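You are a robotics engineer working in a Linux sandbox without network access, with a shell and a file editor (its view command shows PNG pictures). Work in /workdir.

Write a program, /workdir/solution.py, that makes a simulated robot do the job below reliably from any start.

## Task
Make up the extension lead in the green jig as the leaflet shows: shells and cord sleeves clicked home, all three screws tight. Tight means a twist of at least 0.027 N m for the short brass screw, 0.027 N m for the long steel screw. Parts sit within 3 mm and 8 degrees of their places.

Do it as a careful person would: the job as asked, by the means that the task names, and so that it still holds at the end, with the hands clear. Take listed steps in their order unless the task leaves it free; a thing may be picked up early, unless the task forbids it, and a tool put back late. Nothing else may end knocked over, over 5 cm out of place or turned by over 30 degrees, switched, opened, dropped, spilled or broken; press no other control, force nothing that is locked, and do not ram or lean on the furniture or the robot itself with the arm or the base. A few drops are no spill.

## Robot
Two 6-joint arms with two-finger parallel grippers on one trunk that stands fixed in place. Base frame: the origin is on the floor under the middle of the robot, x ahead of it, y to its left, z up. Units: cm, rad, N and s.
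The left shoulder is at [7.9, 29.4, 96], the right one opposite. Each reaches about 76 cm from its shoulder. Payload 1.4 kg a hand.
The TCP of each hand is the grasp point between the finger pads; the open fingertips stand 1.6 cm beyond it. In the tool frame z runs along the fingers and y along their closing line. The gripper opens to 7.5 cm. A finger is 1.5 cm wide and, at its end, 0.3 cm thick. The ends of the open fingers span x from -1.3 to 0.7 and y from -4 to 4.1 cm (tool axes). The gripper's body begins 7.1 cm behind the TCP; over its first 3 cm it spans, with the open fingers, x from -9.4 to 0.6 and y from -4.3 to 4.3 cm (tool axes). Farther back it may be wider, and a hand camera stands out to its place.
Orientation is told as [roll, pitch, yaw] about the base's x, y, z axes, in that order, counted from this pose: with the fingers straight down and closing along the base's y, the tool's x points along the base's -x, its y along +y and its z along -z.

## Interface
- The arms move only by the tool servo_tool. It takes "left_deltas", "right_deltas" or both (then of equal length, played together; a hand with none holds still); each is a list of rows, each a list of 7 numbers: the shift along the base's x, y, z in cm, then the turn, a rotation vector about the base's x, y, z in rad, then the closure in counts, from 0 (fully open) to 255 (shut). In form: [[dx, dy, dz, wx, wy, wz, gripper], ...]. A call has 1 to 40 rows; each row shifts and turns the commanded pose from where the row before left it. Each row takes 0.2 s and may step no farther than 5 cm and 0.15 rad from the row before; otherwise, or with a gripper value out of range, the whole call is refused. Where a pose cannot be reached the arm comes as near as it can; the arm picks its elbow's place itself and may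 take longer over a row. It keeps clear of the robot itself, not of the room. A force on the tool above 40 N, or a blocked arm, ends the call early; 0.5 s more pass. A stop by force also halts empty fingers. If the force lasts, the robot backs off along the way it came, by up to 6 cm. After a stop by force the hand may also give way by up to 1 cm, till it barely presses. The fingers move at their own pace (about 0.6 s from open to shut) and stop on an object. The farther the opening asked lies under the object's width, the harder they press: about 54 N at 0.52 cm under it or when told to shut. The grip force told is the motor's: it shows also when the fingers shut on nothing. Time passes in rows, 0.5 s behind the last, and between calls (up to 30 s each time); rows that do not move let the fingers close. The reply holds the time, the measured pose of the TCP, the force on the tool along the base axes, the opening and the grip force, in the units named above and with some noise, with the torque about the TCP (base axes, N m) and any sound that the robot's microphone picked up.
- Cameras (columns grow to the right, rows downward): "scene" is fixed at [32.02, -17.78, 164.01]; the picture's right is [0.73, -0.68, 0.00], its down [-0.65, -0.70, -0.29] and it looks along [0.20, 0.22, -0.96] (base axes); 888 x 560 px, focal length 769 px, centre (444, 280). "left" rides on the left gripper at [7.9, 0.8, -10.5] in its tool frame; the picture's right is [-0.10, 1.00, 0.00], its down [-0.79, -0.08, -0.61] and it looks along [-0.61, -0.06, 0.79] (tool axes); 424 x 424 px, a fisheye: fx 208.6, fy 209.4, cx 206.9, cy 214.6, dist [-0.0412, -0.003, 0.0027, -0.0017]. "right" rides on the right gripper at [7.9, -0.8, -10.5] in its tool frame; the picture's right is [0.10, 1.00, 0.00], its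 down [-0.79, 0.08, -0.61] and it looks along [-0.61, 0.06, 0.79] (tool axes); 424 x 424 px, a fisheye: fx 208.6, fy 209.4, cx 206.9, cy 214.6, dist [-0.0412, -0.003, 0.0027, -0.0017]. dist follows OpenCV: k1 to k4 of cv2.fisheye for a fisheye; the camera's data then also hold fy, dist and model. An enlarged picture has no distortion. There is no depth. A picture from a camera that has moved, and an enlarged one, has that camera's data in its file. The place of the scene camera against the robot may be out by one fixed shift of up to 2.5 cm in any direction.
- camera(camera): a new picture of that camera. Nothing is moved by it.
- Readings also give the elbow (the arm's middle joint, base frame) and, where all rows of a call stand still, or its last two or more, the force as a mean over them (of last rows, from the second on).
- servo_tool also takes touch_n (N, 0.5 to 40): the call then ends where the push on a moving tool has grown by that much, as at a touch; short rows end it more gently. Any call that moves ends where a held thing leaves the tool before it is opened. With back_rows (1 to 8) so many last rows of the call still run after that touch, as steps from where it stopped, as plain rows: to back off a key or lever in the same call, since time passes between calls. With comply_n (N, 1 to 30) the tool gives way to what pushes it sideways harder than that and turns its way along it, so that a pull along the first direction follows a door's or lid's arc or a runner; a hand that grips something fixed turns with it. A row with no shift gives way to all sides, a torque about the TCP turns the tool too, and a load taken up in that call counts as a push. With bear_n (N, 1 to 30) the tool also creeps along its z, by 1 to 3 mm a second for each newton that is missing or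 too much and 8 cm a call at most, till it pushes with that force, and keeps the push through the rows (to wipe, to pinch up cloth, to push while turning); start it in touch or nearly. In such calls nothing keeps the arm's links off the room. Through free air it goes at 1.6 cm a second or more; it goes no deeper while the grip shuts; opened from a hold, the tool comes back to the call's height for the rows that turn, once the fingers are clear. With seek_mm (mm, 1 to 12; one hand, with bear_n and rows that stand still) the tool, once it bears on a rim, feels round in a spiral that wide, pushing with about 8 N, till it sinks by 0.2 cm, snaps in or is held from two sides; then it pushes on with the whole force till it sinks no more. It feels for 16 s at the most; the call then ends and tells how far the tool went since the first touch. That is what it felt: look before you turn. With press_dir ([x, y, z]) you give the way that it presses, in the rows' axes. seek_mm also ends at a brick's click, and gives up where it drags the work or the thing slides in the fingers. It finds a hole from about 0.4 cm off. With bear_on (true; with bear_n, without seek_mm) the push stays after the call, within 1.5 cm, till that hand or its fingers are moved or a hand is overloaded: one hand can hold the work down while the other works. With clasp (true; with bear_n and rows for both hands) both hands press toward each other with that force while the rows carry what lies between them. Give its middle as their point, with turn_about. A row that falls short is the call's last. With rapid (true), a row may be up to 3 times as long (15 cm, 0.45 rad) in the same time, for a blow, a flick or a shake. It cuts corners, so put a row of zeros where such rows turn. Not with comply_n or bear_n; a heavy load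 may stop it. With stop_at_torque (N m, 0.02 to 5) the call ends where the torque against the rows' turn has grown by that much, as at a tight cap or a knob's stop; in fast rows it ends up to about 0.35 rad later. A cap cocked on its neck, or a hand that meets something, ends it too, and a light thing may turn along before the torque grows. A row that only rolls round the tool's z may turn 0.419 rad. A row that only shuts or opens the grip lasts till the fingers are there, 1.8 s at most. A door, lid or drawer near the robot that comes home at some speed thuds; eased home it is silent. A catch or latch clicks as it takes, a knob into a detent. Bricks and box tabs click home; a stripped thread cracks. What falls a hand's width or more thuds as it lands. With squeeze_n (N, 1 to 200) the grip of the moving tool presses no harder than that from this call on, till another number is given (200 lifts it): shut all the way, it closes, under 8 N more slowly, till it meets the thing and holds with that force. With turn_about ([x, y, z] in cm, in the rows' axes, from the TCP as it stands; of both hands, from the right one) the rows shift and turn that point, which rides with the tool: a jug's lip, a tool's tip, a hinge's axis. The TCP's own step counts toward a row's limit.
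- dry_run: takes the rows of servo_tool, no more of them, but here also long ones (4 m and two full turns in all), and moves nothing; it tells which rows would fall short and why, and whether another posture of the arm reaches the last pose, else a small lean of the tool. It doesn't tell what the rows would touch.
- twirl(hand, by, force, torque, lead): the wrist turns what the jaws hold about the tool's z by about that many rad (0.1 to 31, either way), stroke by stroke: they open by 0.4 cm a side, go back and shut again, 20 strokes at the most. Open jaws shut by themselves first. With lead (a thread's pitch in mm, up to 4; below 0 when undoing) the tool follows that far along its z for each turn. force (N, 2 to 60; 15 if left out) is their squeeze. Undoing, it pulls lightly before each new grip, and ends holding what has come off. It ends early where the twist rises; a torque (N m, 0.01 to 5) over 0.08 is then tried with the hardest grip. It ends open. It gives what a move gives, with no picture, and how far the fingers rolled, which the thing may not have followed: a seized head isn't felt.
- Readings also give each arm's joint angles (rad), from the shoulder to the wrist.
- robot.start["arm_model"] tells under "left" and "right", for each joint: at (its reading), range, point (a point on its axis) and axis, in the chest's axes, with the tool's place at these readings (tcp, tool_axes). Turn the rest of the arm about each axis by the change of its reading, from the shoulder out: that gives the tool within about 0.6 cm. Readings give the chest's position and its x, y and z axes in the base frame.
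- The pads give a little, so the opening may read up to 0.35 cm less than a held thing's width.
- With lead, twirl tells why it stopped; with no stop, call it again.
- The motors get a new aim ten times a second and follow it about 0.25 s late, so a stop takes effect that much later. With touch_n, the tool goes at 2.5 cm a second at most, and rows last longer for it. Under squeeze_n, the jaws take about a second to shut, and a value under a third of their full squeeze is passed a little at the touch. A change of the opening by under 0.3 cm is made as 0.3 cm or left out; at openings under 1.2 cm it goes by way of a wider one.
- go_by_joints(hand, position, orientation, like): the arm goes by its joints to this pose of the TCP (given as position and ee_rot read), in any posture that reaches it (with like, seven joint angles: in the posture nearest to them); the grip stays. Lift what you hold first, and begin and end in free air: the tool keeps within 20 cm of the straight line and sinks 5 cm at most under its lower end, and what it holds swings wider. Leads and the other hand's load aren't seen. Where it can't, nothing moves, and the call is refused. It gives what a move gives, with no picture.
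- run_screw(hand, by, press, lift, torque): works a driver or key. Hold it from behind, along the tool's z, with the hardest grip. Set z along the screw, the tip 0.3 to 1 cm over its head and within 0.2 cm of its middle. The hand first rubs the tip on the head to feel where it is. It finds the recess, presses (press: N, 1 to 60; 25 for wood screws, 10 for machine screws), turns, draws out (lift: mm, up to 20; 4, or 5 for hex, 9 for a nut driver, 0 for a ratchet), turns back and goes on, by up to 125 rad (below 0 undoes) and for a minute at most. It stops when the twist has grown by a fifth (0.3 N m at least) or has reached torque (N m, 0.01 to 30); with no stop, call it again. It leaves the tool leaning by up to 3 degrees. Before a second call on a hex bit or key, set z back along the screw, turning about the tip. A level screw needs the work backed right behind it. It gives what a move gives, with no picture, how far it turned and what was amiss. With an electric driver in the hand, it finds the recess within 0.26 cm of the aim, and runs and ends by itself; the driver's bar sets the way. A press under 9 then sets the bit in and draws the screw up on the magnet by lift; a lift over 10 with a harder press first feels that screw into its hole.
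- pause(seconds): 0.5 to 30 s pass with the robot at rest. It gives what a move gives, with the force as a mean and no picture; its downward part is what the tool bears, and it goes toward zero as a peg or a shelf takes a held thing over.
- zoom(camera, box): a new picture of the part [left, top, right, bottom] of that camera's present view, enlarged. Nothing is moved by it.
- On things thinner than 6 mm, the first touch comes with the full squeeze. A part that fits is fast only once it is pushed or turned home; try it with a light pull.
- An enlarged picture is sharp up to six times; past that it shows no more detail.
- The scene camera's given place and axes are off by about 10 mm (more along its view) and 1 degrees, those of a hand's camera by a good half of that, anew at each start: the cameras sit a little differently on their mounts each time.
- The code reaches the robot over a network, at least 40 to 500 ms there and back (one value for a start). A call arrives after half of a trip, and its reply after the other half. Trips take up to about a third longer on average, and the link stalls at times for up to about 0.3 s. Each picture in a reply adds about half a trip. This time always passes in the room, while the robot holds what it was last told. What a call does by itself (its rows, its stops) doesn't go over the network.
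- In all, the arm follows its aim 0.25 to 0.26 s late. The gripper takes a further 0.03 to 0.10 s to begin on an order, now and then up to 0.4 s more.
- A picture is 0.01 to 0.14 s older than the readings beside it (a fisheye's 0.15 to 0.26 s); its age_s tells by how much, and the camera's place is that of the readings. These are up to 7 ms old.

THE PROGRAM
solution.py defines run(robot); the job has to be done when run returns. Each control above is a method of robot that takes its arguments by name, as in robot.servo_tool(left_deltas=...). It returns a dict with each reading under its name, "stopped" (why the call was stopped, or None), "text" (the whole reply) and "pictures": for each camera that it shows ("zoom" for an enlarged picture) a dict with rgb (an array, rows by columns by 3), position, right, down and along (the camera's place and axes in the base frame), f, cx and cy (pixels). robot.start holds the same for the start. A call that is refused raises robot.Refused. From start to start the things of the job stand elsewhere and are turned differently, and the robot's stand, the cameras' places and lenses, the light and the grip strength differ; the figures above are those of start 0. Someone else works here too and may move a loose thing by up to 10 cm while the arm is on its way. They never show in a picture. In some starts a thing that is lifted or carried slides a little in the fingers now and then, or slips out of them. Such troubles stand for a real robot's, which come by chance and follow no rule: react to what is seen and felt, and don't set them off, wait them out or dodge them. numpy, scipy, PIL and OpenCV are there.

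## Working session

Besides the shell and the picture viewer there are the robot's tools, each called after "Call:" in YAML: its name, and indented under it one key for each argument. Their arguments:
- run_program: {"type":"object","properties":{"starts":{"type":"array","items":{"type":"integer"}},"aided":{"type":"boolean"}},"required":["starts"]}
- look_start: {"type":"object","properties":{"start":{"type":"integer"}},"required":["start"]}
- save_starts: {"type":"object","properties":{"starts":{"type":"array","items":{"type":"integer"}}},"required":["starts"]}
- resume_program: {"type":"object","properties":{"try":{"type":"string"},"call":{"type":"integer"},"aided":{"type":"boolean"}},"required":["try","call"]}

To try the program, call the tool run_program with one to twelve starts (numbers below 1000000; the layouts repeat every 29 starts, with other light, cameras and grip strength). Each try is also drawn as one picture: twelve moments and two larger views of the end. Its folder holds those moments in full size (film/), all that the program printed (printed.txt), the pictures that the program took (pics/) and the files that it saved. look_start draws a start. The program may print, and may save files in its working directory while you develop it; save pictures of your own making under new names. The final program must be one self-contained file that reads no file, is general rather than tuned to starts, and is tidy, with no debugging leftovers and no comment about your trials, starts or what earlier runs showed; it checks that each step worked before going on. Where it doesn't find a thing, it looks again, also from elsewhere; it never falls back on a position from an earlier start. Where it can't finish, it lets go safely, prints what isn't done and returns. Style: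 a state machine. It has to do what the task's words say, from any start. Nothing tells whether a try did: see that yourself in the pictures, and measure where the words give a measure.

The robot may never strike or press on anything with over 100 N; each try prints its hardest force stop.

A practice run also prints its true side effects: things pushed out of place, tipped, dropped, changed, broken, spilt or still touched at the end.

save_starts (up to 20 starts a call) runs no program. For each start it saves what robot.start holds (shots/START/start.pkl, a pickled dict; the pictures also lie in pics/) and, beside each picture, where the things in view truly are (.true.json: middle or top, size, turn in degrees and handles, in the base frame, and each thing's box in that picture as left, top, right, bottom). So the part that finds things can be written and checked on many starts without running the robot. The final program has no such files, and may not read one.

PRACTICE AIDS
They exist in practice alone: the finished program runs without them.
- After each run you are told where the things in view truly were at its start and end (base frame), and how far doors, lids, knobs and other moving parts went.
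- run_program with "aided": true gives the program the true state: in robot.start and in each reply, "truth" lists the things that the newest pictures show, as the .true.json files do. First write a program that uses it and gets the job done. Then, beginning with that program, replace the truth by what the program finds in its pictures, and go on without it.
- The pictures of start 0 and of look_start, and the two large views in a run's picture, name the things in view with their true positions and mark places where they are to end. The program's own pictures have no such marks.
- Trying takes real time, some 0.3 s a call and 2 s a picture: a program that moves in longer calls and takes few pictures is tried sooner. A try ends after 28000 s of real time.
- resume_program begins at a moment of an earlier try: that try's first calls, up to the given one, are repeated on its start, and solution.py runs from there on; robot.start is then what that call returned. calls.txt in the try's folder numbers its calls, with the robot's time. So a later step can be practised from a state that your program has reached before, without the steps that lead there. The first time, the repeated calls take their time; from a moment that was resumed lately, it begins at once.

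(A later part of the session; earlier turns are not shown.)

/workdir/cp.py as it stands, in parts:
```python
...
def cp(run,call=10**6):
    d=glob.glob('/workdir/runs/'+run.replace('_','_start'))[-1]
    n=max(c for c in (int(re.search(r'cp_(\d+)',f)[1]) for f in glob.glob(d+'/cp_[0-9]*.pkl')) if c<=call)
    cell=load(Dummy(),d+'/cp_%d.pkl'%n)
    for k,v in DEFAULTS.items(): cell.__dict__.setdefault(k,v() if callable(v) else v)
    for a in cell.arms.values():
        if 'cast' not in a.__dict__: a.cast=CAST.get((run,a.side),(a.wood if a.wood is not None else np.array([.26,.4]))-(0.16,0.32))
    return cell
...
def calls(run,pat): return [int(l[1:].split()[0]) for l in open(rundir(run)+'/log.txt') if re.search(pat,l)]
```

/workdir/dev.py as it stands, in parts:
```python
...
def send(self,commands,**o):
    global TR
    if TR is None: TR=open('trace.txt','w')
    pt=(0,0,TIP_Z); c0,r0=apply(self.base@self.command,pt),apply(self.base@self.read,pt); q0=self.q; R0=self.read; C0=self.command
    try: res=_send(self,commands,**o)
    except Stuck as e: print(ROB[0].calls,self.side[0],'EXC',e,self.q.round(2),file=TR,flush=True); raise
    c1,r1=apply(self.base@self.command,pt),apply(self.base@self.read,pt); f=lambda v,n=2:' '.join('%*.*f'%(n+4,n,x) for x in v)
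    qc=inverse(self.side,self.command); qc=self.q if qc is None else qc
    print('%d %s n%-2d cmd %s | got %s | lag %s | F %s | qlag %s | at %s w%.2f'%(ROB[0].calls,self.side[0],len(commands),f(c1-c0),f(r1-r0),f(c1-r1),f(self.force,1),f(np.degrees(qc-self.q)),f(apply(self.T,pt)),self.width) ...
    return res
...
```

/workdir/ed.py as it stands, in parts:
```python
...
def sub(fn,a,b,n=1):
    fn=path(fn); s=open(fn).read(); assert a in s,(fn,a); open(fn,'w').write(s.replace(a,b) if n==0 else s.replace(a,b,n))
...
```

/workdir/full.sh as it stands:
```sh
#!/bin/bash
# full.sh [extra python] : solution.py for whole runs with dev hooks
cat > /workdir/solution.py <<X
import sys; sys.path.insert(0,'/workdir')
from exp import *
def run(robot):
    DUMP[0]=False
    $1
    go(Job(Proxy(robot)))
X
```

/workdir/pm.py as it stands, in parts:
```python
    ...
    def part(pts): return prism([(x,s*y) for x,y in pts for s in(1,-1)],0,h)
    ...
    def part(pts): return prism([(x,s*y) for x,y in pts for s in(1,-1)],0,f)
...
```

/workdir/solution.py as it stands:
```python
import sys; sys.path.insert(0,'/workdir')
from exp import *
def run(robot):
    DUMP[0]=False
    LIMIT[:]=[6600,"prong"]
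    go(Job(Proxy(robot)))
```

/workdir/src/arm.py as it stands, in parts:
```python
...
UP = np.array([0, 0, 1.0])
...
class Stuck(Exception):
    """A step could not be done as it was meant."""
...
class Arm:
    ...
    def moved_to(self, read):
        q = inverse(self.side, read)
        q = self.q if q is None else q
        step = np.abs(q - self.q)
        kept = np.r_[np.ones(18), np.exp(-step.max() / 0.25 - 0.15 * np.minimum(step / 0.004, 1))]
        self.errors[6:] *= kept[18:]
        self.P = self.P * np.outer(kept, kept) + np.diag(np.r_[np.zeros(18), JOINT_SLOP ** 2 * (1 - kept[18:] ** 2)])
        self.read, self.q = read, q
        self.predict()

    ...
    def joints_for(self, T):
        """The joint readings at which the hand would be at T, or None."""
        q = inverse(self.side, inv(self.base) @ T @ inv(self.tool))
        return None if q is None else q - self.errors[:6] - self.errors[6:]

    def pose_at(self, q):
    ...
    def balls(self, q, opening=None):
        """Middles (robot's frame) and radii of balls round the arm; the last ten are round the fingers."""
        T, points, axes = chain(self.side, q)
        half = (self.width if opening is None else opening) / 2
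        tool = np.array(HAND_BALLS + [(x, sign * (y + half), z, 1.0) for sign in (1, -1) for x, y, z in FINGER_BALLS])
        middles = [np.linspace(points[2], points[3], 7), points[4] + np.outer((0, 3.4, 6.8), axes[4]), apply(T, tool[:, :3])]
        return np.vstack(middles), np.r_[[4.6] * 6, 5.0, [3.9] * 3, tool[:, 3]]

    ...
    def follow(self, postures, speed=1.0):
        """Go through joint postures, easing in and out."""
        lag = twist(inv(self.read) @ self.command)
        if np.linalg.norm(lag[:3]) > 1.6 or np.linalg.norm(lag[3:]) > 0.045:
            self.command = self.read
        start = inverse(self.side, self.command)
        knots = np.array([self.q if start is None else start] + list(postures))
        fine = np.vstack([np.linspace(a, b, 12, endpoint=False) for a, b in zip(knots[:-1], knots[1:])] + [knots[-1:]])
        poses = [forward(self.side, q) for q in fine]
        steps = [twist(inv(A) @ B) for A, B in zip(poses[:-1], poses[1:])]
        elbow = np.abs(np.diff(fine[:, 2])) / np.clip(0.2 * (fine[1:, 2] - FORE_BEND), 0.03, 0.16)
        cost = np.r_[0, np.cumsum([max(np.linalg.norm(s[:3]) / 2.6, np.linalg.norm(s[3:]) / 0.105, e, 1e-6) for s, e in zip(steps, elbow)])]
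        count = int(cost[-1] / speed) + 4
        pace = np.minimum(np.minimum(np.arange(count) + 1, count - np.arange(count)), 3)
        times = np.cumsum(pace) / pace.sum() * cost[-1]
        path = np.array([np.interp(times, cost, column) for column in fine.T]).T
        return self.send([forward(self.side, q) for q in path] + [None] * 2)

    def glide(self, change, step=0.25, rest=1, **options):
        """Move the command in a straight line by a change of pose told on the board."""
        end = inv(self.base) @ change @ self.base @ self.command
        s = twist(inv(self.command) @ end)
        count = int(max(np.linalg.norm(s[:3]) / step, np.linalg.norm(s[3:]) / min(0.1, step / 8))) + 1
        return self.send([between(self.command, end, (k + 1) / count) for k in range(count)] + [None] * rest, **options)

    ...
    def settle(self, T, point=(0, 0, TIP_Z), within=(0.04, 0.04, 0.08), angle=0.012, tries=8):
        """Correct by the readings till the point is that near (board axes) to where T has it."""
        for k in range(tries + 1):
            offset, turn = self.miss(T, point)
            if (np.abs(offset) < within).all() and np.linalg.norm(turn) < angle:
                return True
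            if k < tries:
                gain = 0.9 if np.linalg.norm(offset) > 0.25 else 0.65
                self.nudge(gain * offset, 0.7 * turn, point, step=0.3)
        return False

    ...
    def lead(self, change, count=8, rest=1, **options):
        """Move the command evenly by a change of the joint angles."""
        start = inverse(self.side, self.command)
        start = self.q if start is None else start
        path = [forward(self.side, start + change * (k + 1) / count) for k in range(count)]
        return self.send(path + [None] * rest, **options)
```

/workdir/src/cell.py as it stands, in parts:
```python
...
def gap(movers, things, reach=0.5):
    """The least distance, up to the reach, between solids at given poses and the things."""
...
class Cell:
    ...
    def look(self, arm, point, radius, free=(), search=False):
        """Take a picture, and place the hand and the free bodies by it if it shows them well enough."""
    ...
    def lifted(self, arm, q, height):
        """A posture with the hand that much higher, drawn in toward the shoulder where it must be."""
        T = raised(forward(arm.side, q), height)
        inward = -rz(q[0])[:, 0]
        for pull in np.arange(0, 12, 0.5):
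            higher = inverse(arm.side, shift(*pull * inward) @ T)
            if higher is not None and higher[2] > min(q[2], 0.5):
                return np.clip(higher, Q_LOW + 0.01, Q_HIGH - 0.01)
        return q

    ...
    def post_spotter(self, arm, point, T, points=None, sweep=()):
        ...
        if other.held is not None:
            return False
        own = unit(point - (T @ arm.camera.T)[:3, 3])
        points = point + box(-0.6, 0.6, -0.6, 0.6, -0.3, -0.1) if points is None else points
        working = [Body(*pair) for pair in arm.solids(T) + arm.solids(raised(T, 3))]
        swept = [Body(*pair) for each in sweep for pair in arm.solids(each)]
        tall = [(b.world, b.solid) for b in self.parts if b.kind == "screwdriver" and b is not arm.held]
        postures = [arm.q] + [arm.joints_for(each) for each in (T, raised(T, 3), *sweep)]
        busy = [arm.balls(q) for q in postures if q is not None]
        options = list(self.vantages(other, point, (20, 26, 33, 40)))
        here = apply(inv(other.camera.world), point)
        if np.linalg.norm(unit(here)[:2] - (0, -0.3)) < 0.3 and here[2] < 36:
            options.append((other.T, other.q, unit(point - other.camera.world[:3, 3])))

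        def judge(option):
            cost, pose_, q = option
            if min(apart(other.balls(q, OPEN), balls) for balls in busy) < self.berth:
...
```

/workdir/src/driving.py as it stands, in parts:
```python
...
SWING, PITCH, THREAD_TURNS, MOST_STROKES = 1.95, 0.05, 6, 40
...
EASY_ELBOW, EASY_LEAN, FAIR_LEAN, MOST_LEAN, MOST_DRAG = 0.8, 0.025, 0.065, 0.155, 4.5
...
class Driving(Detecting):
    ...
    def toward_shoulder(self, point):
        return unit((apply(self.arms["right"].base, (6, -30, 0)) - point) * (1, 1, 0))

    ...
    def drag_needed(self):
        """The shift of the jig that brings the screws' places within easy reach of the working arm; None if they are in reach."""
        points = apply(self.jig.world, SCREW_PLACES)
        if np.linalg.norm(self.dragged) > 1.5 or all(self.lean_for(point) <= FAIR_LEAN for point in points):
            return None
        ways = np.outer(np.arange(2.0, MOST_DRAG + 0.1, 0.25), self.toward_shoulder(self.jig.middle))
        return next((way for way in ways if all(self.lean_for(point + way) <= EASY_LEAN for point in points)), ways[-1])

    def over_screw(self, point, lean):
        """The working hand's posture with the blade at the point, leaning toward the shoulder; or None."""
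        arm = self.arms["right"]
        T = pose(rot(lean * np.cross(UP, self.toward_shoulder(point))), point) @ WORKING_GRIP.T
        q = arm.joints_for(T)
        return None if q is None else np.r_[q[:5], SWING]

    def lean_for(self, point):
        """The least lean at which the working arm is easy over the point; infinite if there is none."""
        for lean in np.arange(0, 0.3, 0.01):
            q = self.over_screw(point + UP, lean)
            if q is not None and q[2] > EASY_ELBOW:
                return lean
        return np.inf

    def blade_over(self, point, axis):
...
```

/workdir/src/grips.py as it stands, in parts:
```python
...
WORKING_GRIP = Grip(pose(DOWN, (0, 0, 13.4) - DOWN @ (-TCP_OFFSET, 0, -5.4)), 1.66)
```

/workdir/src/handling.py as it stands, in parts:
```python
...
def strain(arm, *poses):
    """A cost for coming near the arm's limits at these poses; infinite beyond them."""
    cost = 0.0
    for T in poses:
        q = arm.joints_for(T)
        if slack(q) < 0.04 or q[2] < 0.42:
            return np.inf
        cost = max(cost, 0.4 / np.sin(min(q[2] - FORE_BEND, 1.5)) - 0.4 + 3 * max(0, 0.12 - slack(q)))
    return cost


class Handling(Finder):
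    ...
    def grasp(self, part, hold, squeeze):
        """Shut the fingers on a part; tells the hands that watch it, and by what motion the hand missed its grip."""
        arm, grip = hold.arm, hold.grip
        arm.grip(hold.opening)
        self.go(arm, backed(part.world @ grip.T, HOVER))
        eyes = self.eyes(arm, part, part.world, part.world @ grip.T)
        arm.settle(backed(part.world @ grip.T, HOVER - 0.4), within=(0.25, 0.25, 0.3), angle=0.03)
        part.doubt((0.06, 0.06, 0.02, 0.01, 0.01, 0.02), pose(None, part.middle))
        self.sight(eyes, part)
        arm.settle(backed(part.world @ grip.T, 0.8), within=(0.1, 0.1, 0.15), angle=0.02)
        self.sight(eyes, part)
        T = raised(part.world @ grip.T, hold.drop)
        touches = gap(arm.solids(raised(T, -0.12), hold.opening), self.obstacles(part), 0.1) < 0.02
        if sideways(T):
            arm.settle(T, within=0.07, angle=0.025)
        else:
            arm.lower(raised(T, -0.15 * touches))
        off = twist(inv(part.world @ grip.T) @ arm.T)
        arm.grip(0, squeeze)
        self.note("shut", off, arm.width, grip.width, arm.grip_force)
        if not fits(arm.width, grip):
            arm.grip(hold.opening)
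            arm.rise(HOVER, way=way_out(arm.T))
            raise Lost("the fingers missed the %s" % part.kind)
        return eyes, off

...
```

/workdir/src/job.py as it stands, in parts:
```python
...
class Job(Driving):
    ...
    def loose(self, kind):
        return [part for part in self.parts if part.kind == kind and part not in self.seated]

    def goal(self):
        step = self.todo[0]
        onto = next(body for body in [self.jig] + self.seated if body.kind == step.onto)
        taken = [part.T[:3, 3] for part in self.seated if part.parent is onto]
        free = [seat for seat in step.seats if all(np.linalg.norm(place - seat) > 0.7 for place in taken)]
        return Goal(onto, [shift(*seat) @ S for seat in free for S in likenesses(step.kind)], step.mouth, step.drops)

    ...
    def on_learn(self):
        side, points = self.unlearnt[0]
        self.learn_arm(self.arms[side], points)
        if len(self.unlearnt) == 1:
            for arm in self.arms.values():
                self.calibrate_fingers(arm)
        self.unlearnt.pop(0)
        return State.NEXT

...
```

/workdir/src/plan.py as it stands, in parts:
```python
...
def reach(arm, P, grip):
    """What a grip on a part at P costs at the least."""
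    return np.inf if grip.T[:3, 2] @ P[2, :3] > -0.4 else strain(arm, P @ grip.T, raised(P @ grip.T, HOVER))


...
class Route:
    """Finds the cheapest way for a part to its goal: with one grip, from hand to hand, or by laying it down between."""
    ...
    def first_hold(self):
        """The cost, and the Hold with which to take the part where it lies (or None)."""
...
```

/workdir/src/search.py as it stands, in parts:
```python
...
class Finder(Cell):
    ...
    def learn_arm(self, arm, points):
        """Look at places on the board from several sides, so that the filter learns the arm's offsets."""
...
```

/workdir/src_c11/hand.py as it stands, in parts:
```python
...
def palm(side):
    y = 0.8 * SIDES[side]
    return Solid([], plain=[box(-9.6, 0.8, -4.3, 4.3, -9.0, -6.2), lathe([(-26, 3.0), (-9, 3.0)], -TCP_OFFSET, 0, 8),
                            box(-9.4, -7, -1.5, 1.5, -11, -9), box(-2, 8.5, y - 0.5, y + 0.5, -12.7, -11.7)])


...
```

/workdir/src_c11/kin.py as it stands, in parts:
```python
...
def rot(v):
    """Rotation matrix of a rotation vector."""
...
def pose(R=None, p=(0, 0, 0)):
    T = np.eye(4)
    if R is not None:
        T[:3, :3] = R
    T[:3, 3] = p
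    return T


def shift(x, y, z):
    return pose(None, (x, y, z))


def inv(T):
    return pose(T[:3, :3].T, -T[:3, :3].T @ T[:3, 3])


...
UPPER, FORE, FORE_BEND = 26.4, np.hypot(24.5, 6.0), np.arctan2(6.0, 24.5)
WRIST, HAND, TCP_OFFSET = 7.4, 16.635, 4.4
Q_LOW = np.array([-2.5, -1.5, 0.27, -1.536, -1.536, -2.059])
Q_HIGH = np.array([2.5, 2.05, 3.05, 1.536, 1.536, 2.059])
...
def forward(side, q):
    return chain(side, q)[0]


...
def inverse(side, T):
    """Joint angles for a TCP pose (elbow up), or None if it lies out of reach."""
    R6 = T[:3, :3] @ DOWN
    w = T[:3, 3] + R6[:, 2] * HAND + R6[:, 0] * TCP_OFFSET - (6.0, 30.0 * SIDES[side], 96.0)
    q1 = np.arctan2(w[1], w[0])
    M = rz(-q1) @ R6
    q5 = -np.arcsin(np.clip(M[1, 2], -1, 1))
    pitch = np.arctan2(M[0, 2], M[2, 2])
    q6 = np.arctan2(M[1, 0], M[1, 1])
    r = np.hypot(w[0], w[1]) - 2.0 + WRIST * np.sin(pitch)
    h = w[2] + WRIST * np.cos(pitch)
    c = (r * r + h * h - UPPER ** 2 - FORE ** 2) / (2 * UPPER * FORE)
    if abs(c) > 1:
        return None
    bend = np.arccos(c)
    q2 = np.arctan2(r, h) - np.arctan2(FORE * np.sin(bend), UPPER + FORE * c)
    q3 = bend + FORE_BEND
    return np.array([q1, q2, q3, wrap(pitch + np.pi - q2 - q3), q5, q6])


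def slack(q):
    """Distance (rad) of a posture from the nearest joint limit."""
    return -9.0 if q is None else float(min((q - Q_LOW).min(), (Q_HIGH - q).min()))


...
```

```bash
cd /workdir && cat src/passing.py src/search.py
```

```text
from handling import *

# ---------------------------------------------------------------- passing a part from hand to hand

STANDOFF = 4.5


class Meeting:
    """The taking hand's grip, the part's pose in the air, the play that each hand opens by, and the cost."""

    def __init__(self, grip, P, play, cost):
        self.grip, self.P, self.play, self.cost = grip, P, play, cost


def drawn_back(T, distance):
    return T @ shift(0, 0, -distance)


class Passing(Handling):
    def rendezvous(self, part, hands, wide=None):
        """The cost and the pose of the part in the air before the robot, for two hands at given poses on it."""
        across = unit(hands["right"][:3, 2] - hands["left"][:3, 2])
        frame = np.c_[across, np.linalg.svd([across])[2][1:].T]
        frame[:, 2] *= np.linalg.det(frame)
        middle = (hands["left"][:3, 3] + hands["right"][:3, 3]) / 2
        robot = self.arms["right"].base[:3, 3]
        options = []
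        for z, yaw, tilt, spin in product((10, 16), (0, -0.5, 0.5), (0, -0.5, 0.5), np.radians(np.arange(0, 360, 24))):
            R = rz(np.pi + yaw) @ ry(tilt) @ rx(spin) @ frame.T
            P, cost = pose(R, (robot[0], min(-6, robot[1] + 43), z) - R @ middle), 0.0
            for side, T in hands.items():
                T = P @ T
                q = self.arms[side].joints_for(T) if T[2, 2] < 0.1 and cost < np.inf else None
                cost += np.inf if slack(q) < 0.12 else 0.5 * (1 + T[2, 2]) ** 2 + 2 * max(0, 0.45 - slack(q)) + max(0, 1.2 - q[2])
            if cost < np.inf:
                options.append((cost, (cost, P)))

        def judge(item):
            cost, P = item
            things = self.obstacles(part)
            poses = [(self.arms[side], drawn_back(P @ T, back)) for side, T in hands.items() for back in (0, STANDOFF)]
            if any(slack(arm.joints_for(T)) < 0.05 or gap(arm.solids(T, OPEN) + [(P, part.solid)], things, 2) < 2 for arm, T in poses):
                return None
            room = apart(*(arm.balls(arm.joints_for(T), OPEN if arm is wide else 3.0) for arm, T in poses[::2]))
            return room > self.berth - 2.5 and (cost + 0.3 * max(0, 3 - room), P)

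        return cheapest(options, judge)

    def inspect(self, arm):
        """Show the held part to the other hand's camera from the side, to learn how it lies between the fingers."""
        part, other = arm.held, self.other(arm)
        point = (apply(part.T, part.solid.middle) + (0, 0, 1)) / 2
        aim = unit(other.camera.T[:3, :3] @ (0, -0.32, 1))
        level = ry(np.arctan2(-aim[0], aim[2]))
        options = []
        for facing, spin in product((1, -1), np.radians([0, 60, 120, 180, 240, 300])):
            R = rx(facing * 1.3) @ rz(spin) @ level
            T = pose(R, point - (17 + part.solid.radius) * R @ aim - R @ other.camera.T[:3, 3])
            if gap(other.solids(T, OPEN), [Body(*pair) for pair in arm.solids(np.eye(4), loaded=True)], 2.5) >= 2.5:
                options.append((abs(T[2, 2]), T))

        def judge(T):
            cost, P = self.rendezvous(part, {arm.side: inv(part.T), other.side: inv(part.T) @ T}, other)
            return P is not None and (cost, (P @ inv(part.T), T))

        best = cheapest(options, judge)[1]
        if best is None:
            raise Stuck("the %s cannot be shown to the other hand" % part.kind)
        held, T = best
        other.grip(OPEN)
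        self.go(arm, held)
        self.travel(other, other.joints_for(held @ T))
        part.doubt((0.1, 0.01, 0.1, 0.02, 0.15, 0.01), arm.T @ shift(0, 0, TIP_Z - 0.3))
        for turn in (0, 0.6):
            if turn:
                arm.follow([arm.q + (0, 0, 0, 0, 0, -turn * np.sign(arm.q[5]))])
            arm.loosen()
            self.sight([other], part, part.solid.radius + 2.2, point=apply(arm.T, point), search=True)

    def room_between(self, part, holder, held, mover, grip, play, need):
        """The room that a hand has to come to its grip on a part, or leave it, beside the hand that holds it."""
        there = [Body(*pair) for pair in holder.solids(held.T, held.width)]
        room = 0.8
        for back in (0, 1, 2.2, STANDOFF):
            solids = mover.solids(drawn_back(grip.T, back), grip.width + 2 * play)
            room = gap(solids, there, room)
            if room < need or gap(solids[:2], [Body(np.eye(4), part.solid)], 0.2) < 0.15:
                return 0.0
        return room

    def meeting(self, part, giver, give, take, need=0.12):
        """Where the giver, with its grip, can pass the part to the other hand's grip; or None."""
        taker = self.other(giver)
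        if np.linalg.norm(take.T[:3, 2] - give.T[:3, 2]) < 0.6 or np.linalg.norm((take.T - give.T)[:3] @ (0, 0, 1.1, 1)) < 1:
            return None
        rooms = []
        for play in (0.55, 0.35):
            room = self.room_between(part, giver, give, taker, take, play, need)
            rooms.append((room and min(room, self.room_between(part, taker, take, giver, give, play, need)), play))
        room, play = max(rooms, key=lambda r: r[0] + 0.3 * r[1] * (r[0] > 0))
        if room == 0:
            return None
        cost, P = self.rendezvous(part, {giver.side: give.T, taker.side: take.T})
        tips = apply(take.T, box(-0.4, 0.5, -take.width / 2 - play, take.width / 2 + play, 0, 1))
        eye = (give.T @ giver.camera.T)[:3, 3]
        blind = 1 - self.visible(eye, tips, giver.solids(give.T, give.width)[:2])
        return None if P is None else Meeting(take, P, play, 0.4 * cost + 2 * (0.8 - room) + 0.55 - play + 0.6 * blind)

    def hand_over(self, giver, meeting, squeeze=SQUEEZE):
        part, taker, give, take = giver.held, self.other(giver), giver.present_grip(), meeting.grip
        taker.grip(take.width + 2 * meeting.play)
        self.go(giver, meeting.P @ inv(part.T))
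        self.travel(taker, taker.joints_for(drawn_back(part.world @ take.T, STANDOFF)))
        for arm in (giver, taker):
            arm.loosen()
        for back, within in ((STANDOFF, 0.5), (2.0, 0.15), (0.9, 0.08)):
            taker.settle(drawn_back(part.world @ take.T, back), within=within, angle=0.03)
            between_hands = (apply(giver.T, (0, 0, 1)) + apply(taker.T, (0, 0, 1))) / 2
            self.sight([taker, giver], part, 2.6 + back / 2 + 0.3 * part.solid.radius, point=between_hands, search=back == STANDOFF)
        taker.settle(part.world @ take.T, within=0.06, angle=0.025)
        off = twist(inv(part.world @ take.T) @ taker.T)
        taker.grip(0, squeeze)
        self.note("taken", off, taker.width, take.width, taker.grip_force)
        if not fits(taker.width, take):
            taker.grip(take.width + 2 * meeting.play)
            raise Stuck("the %s hand missed the %s" % (taker.side, part.kind))
        giver.grip(give.width + 2 * meeting.play)
        giver.held = None
        taker.take_over(part, take, off, (0.07, 0.03, 0.07, 0.04, 0.06, 0.015))
        giver.glide(shift(*-STANDOFF * giver.T[:3, 2]), step=0.4)
from cell import *

# ---------------------------------------------------------------- getting to know the work place

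SEEKING = ((0.55, 0.5, 1.3, 1.1), (0.3, 0.5, 1.3, 1.1), (0.8, 0.5, 1.3, 1.1), (0.55, 0.2, 1.4, 1.1), (0.55, 0.7, 1.0, 1.0),
           (0.1, 0.3, 1.3, 1.0), (0.9, 0.3, 1.3, 1.0))
TILE, TILE_RADIUS = 8.0, 7.3
TILES = np.array([(x, y, 0) for x in np.arange(-52, 29, TILE) for y in np.arange(-10, 15, TILE)])


class Finder(Cell):
    def register(self, arm):
        """Calibrate the hand's camera and find the board with it."""
        if not any(self.calibrate_camera(arm) for _ in range(2)):
            arm.camera.T = arm.told_mount
            arm.camera.doubt((0.3, 0.3, 0.5, 0.008, 0.008, 0.008), anew=True)
        for turn, *rest in SEEKING:
            arm.follow([np.array([-SIDES[arm.side] * turn - 0.1 * (arm.side == "left"), *rest, 0, 0])])
            if self.find_board(arm):
                return
        raise Stuck("the %s camera does not find the jig" % arm.side)

    def learn_arm(self, arm, points):
        """Look at places on the board from several sides, so that the filter learns the arm's offsets."""
        rays = []
        for point in np.array(points, float):
            far = not rays
            _, T = self.vantage(arm, point, 26 if far else 21, rays)
            if T is not None:
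                self.go(arm, T)
                rays.append(unit(point - arm.camera.world[:3, 3]))
                self.look(arm, point, 13 if far else 9, search=True)

    def still(self, arm, point, radius):
        """A picture that keeps its place when the hand moves on, with what of the hands could stand in its way."""
        shot = arm.picture(point, radius)
        shot.camera.attach(None)
        shot.camera.doubt((0.06, 0.06, 0.08, 0.002, 0.002, 0.002))
        shot.hands = [Body(b.world, b.solid) for b in self.screens if b not in self.things]
        return shot

    def scan(self, tiles):
        """A picture from above of each of these places."""
        shots, left = [], list(tiles)
        while left:
            first = min(left, key=lambda tile: tile[0])
            middle = np.mean([tile for tile in left if np.abs(tile - first).max() < 2.1 * TILE and tile[0] < first[0] + 1.1 * TILE], axis=0)
            views = [(*self.vantage(arm, point, distance, above=0.5), arm) for arm in self.arms.values() if arm.held is None
                     for point, distance in ((middle, 29), (first, 24))]
            views = [(cost + k % 2, T, arm) for k, (cost, T, arm) in enumerate(views) if T is not None]
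            if not views:
                left = [tile for tile in left if tile is not first]
                continue
            _, T, arm = min(views, key=lambda view: view[0])
            arm.grip(OPEN)
            self.go(arm, T)
            self.look(arm, np.clip(middle, (-27, -4, 0), (27, 4, 0)), 14)
            eye, rest = arm.camera.world[:3, 3], []
            hands = [(b.world, b.solid) for b in arm.fingers + self.other(arm).bodies]
            for tile in left:
                p = unit(apply(inv(arm.camera.world), tile))
                good = p[2] > 0.78 and unit(eye - tile)[2] > 0.8 and self.visible(eye, tile + box(-4.5, 4.5, -4.5, 4.5, 0, 0), hands) == 1
                if good or tile is first:
                    shots.append((tile, self.still(arm, tile, TILE_RADIUS)))
                else:
                    rest.append(tile)
            left = rest
        return shots
```

```bash
cd /workdir && python3 - <<'E'
from ed import sub
sub('hand.py','box(-2, 8.5, y - 0.5','box(-2, 6.0, y - 0.5')
sub('kin.py','Q_LOW = np.array([-2.5, -1.5, 0.27,','Q_LOW = np.array([-2.5, -1.5, 0.36,')
sub('kin.py','''"""Joint angles for a TCP pose (elbow up), or None if it lies out of reach."""''','''"""Joint angles for a TCP pose (elbow up); out of reach, those that come nearest, with the elbow past its limit."""''')
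sub('kin.py','''    c = (r * r + h * h - UPPER ** 2 - FORE ** 2) / (2 * UPPER * FORE)
    if abs(c) > 1:
        return None
''','''    c = np.clip((r * r + h * h - UPPER ** 2 - FORE ** 2) / (2 * UPPER * FORE), -1, np.cos(0.11))
''')
sub('kin.py','return -9.0 if q is None else float(min((q - Q_LOW).min(), (Q_HIGH - q).min()))','return float(min((q - Q_LOW).min(), (Q_HIGH - q).min()))')
sub('arm.py','''        q = self.q if q is None else q
''','')
sub('arm.py','''        """The joint readings at which the hand would be at T, or None."""
        q = inverse(self.side, inv(self.base) @ T @ inv(self.tool))
        return None if q is None else q - self.errors[:6] - self.errors[6:]
''','''        """The joint readings at which the hand would be at T; they are past a limit if it cannot be."""
        q = inverse(self.side, inv(self.base) @ T @ inv(self.tool))
        return q if q[2] < Q_LOW[2] else q - self.errors[:6] - self.errors[6:]
''')
sub('arm.py','''        start = inverse(self.side, self.command)
        knots = np.array([self.q if start is None else start] + list(postures))
''','''        knots = np.array([inverse(self.side, self.command), *postures])
''')
sub('arm.py','''        start = self.q if start is None else start
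        path''','''        path''')
sub('arm.py','''        end = inv(self.base) @ change @ self.base @ self.command
''','''        end = forward(self.side, inverse(self.side, inv(self.base) @ change @ self.base @ self.command))
''')
sub('arm.py','''            if k < tries:
                gain''','''            if np.linalg.norm((self.command - self.read)[:3, 3]) > 3:
                raise Stuck("the %s hand is held up" % self.side)
            if k < tries:
                gain''')
sub('cell.py','if higher is not None and higher[2] > min(q[2], 0.5):','if higher[2] > min(q[2], 0.6):')
sub('cell.py','busy = [arm.balls(q) for q in postures if q is not None]','busy = [arm.balls(q) for q in postures]')
sub('driving.py','''        """The working hand's posture with the blade at the point, leaning toward the shoulder; or None."""
        arm = self.arms["right"]
        T = pose(rot(lean * np.cross(UP, self.toward_shoulder(point))), point) @ WORKING_GRIP.T
        q = arm.joints_for(T)
        return None if q is None else np.r_[q[:5], SWING]
''','''        """The working hand's posture with the blade at the point, leaning toward the shoulder."""
        T = pose(rot(lean * np.cross(UP, self.toward_shoulder(point))), point) @ WORKING_GRIP.T
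        return np.r_[self.arms["right"].joints_for(T)[:5], SWING]
''')
sub('driving.py','''        for lean in np.arange(0, 0.3, 0.01):
            q = self.over_screw(point + UP, lean)
            if q is not None and q[2] > EASY_ELBOW:
                return lean
        return np.inf
''','''        return next((lean for lean in np.arange(0, 0.3, 0.01) if self.over_screw(point + UP, lean)[2] > EASY_ELBOW), np.inf)
''')
sub('passing.py','''                T = P @ T
                q = self.arms[side].joints_for(T) if T[2, 2] < 0.1 and cost < np.inf else None
                cost += np.inf if slack(q) < 0.12 else 0.5 * (1 + T[2, 2]) ** 2 + 2 * max(0, 0.45 - slack(q)) + max(0, 1.2 - q[2])
            if cost < np.inf:
                options.append((cost, (cost, P)))
''','''                T = P @ T
                if T[2, 2] > 0.1 or slack(q := self.arms[side].joints_for(T)) < 0.12 or q[2] < 0.7:
                    break
                cost += 0.5 * (1 + T[2, 2]) ** 2 + 2 * max(0, 0.45 - slack(q)) + max(0, 1.2 - q[2])
            else:
                options.append((cost, (cost, P)))
''')
sub('handling.py','''        if slack(q) < 0.04 or q[2] < 0.42:
            return np.inf
        cost = max(cost, 0.4 / np.sin(min(q[2] - FORE_BEND, 1.5)) - 0.4 + 3 * max(0, 0.12 - slack(q)))''','''        if slack(q) < 0.04 or q[2] < 0.56:
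            return np.inf
        cost = max(cost, 0.4 / np.sin(min(q[2] - FORE_BEND, 1.5)) - 0.4 + 3 * max(0, 0.12 - slack(q)) + 4 * max(0, 0.75 - q[2]))''')
sub('handling.py','''        touches = gap(''','''        if slack(arm.joints_for(T)) < 0:
            raise Stuck("the %s lies out of reach" % part.kind)
        touches = gap(''')
sub('search.py','''        """Look at places on the board from several sides, so that the filter learns the arm's offsets."""
        rays = []
''','''        """Look at places on the board from several sides, so that the filter learns the arm's offsets; tells whether it could."""
        rays, seen = [], 0
''')
sub('search.py','''                self.look(arm, point, 13 if far else 9, search=True)
''','''                seen += self.look(arm, point, 13 if far else 9, search=True)
        return seen >= 2
''')
sub('job.py','''        self.learn_arm(self.arms[side], points)
''','''        if not self.learn_arm(self.arms[side], points):
            self.unregistered.append(side)
            raise Stuck("the %s camera does not know the board again" % side)
''')
sub('./dev.py',"; qc=self.q if qc is None else qc","")
E
grep -n "slack(q) > 0.08 and q\[2\] > 0.65\|0.45 - slack\|0.35 - slack" src/*.py | cut -c1-160
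cat > t21.py <<'E'
from cp import *
from multiprocessing import Pool
def job(run):
    c=calls(run,'== PICK cream lower')[0]; cell=cp(run,c); cell.note=lambda *a:None; out=[run+' robot at %s'%cell.arms['right'].base[:2,3].round(0)]
    way=cell.drag_needed()
    if way is not None: cell.jig.T=shift(*way*0.85)@cell.jig.T; out[0]+=' drag %s'%way.round(1)
    todo=list(cell.todo)
    for k,step in enumerate(todo[:10]):
        cell.todo=todo[k:]
        parts=cell.loose(step.kind)
        if not parts: out.append(' %s: none'%step.kind); continue
        g=cell.goal(); (cost,h),part=min(((Route(cell,p,g).first_hold(),p) for p in parts),key=lambda o:o[0][0])
        out.append(' %s %.1f %s'%(step.kind[:9],cost,'%s q3=%.2f'%(h.arm.side[0],h.arm.joints_for(h.T)[2]) if h else None))
        part.parent,part.T=g.onto,g.seats[0]; cell.seated.append(part)
    return ';'.join(out)
for s in Pool(2).imap(job,sys.argv[1:]): print(s,flush=True)
E
time ./off.sh t21.py 079_43 079_42 071_30 071_38 071_41 071_34 2>&1 | tail
```

```text
src/cell.py:319:            if slack(q) > 0.08 and q[2] > 0.65:
src/handling.py:234:                cost += 0.1 * np.abs(q - arm.q).sum() + max(0, 0.35 - slack(q)) + 5 * max(0, yielding - 0.6)
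src/passing.py:35:                cost += 0.5 * (1 + T[2, 2]) ** 2 + 2 * max(0, 0.45 - slack(q)) + max(0, 1.2 - q[2])
079_43 robot at [-16. -52.]; cream low 2.1 r q3=0.96; white low 2.1 r q3=0.81; prong 3.0 r q3=1.11; prong 6.0 l q3=1.06; rail 0.8 r q3=1.07; rail 3.3 l q3=1.64; black sle 0.7 r q3=1.42; white sle 1.1 r q3=0.94; cream upp 1.1 r q3=0.85; white upp 0.4 r q3=1.01
079_42 robot at [-12. -54.]; cream low 2.0 l q3=1.50; white low 2.8 r q3=0.83; prong 0.5 r q3=1.55; prong: none; rail 1.7 l q3=1.64; rail inf None; black sle 0.7 r q3=1.36; white sle 1.1 r q3=0.83; cream upp 1.0 l q3=2.12; white upp 0.8 r q3=0.89
071_30 robot at [ -1. -53.] drag [ 2.3 -3.9 -0. ]; cream low 1.9 l q3=1.66; white low 2.7 l q3=1.31; prong 1.1 l q3=2.25; prong 3.7 l q3=1.15; rail 0.8 l q3=1.59; rail 1.0 l q3=1.74; black sle 0.7 r q3=1.39; white sle 1.0 r q3=0.88; cream upp 0.9 l q3=0.86; white upp 2.2 l q3=1.23
071_38 robot at [ -2. -53.] drag [ 2.3 -3.9 -0. ]; cream low 1.9 l q3=1.65; white low 2.7 l q3=1.30; prong 1.6 r q3=1.19; prong inf None; rail 0.8 l q3=1.78; rail 1.1 l q3=1.52; black sle 0.7 r q3=1.44; white sle 1.0 r q3=0.95; cream upp 2.8 l q3=1.33; white upp 2.5 l q3=1.34
071_41 robot at [-12. -55.] drag [ 1.4 -3.8 -0. ]; cream low 2.0 l q3=1.52; white low 2.9 r q3=0.98; prong inf None; prong: none; rail 1.2 l q3=2.11; rail 1.2 l q3=1.97; black sle 0.7 r q3=1.31; white sle 1.7 r q3=0.70; cream upp 1.3 l q3=1.19; white upp 0.8 r q3=0.76
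071_34 robot at [-16. -55.] drag [ 0.8 -2.9 -0. ]; cream low 2.6 r q3=0.70; white low 2.6 r q3=1.00; prong: none; prong: none; rail: none; rail: none; black sle 0.7 r q3=1.25; white sle 2.2 r q3=0.66; cream upp 2.3 r q3=0.90; white upp 1.0 r q3=0.93
real	1m2.401s
user	1m47.693s
sys	0m1.125s
```

```bash
cd /workdir
./full.sh 'LIMIT[:]=[6600]'
```

```text
(no output)
```

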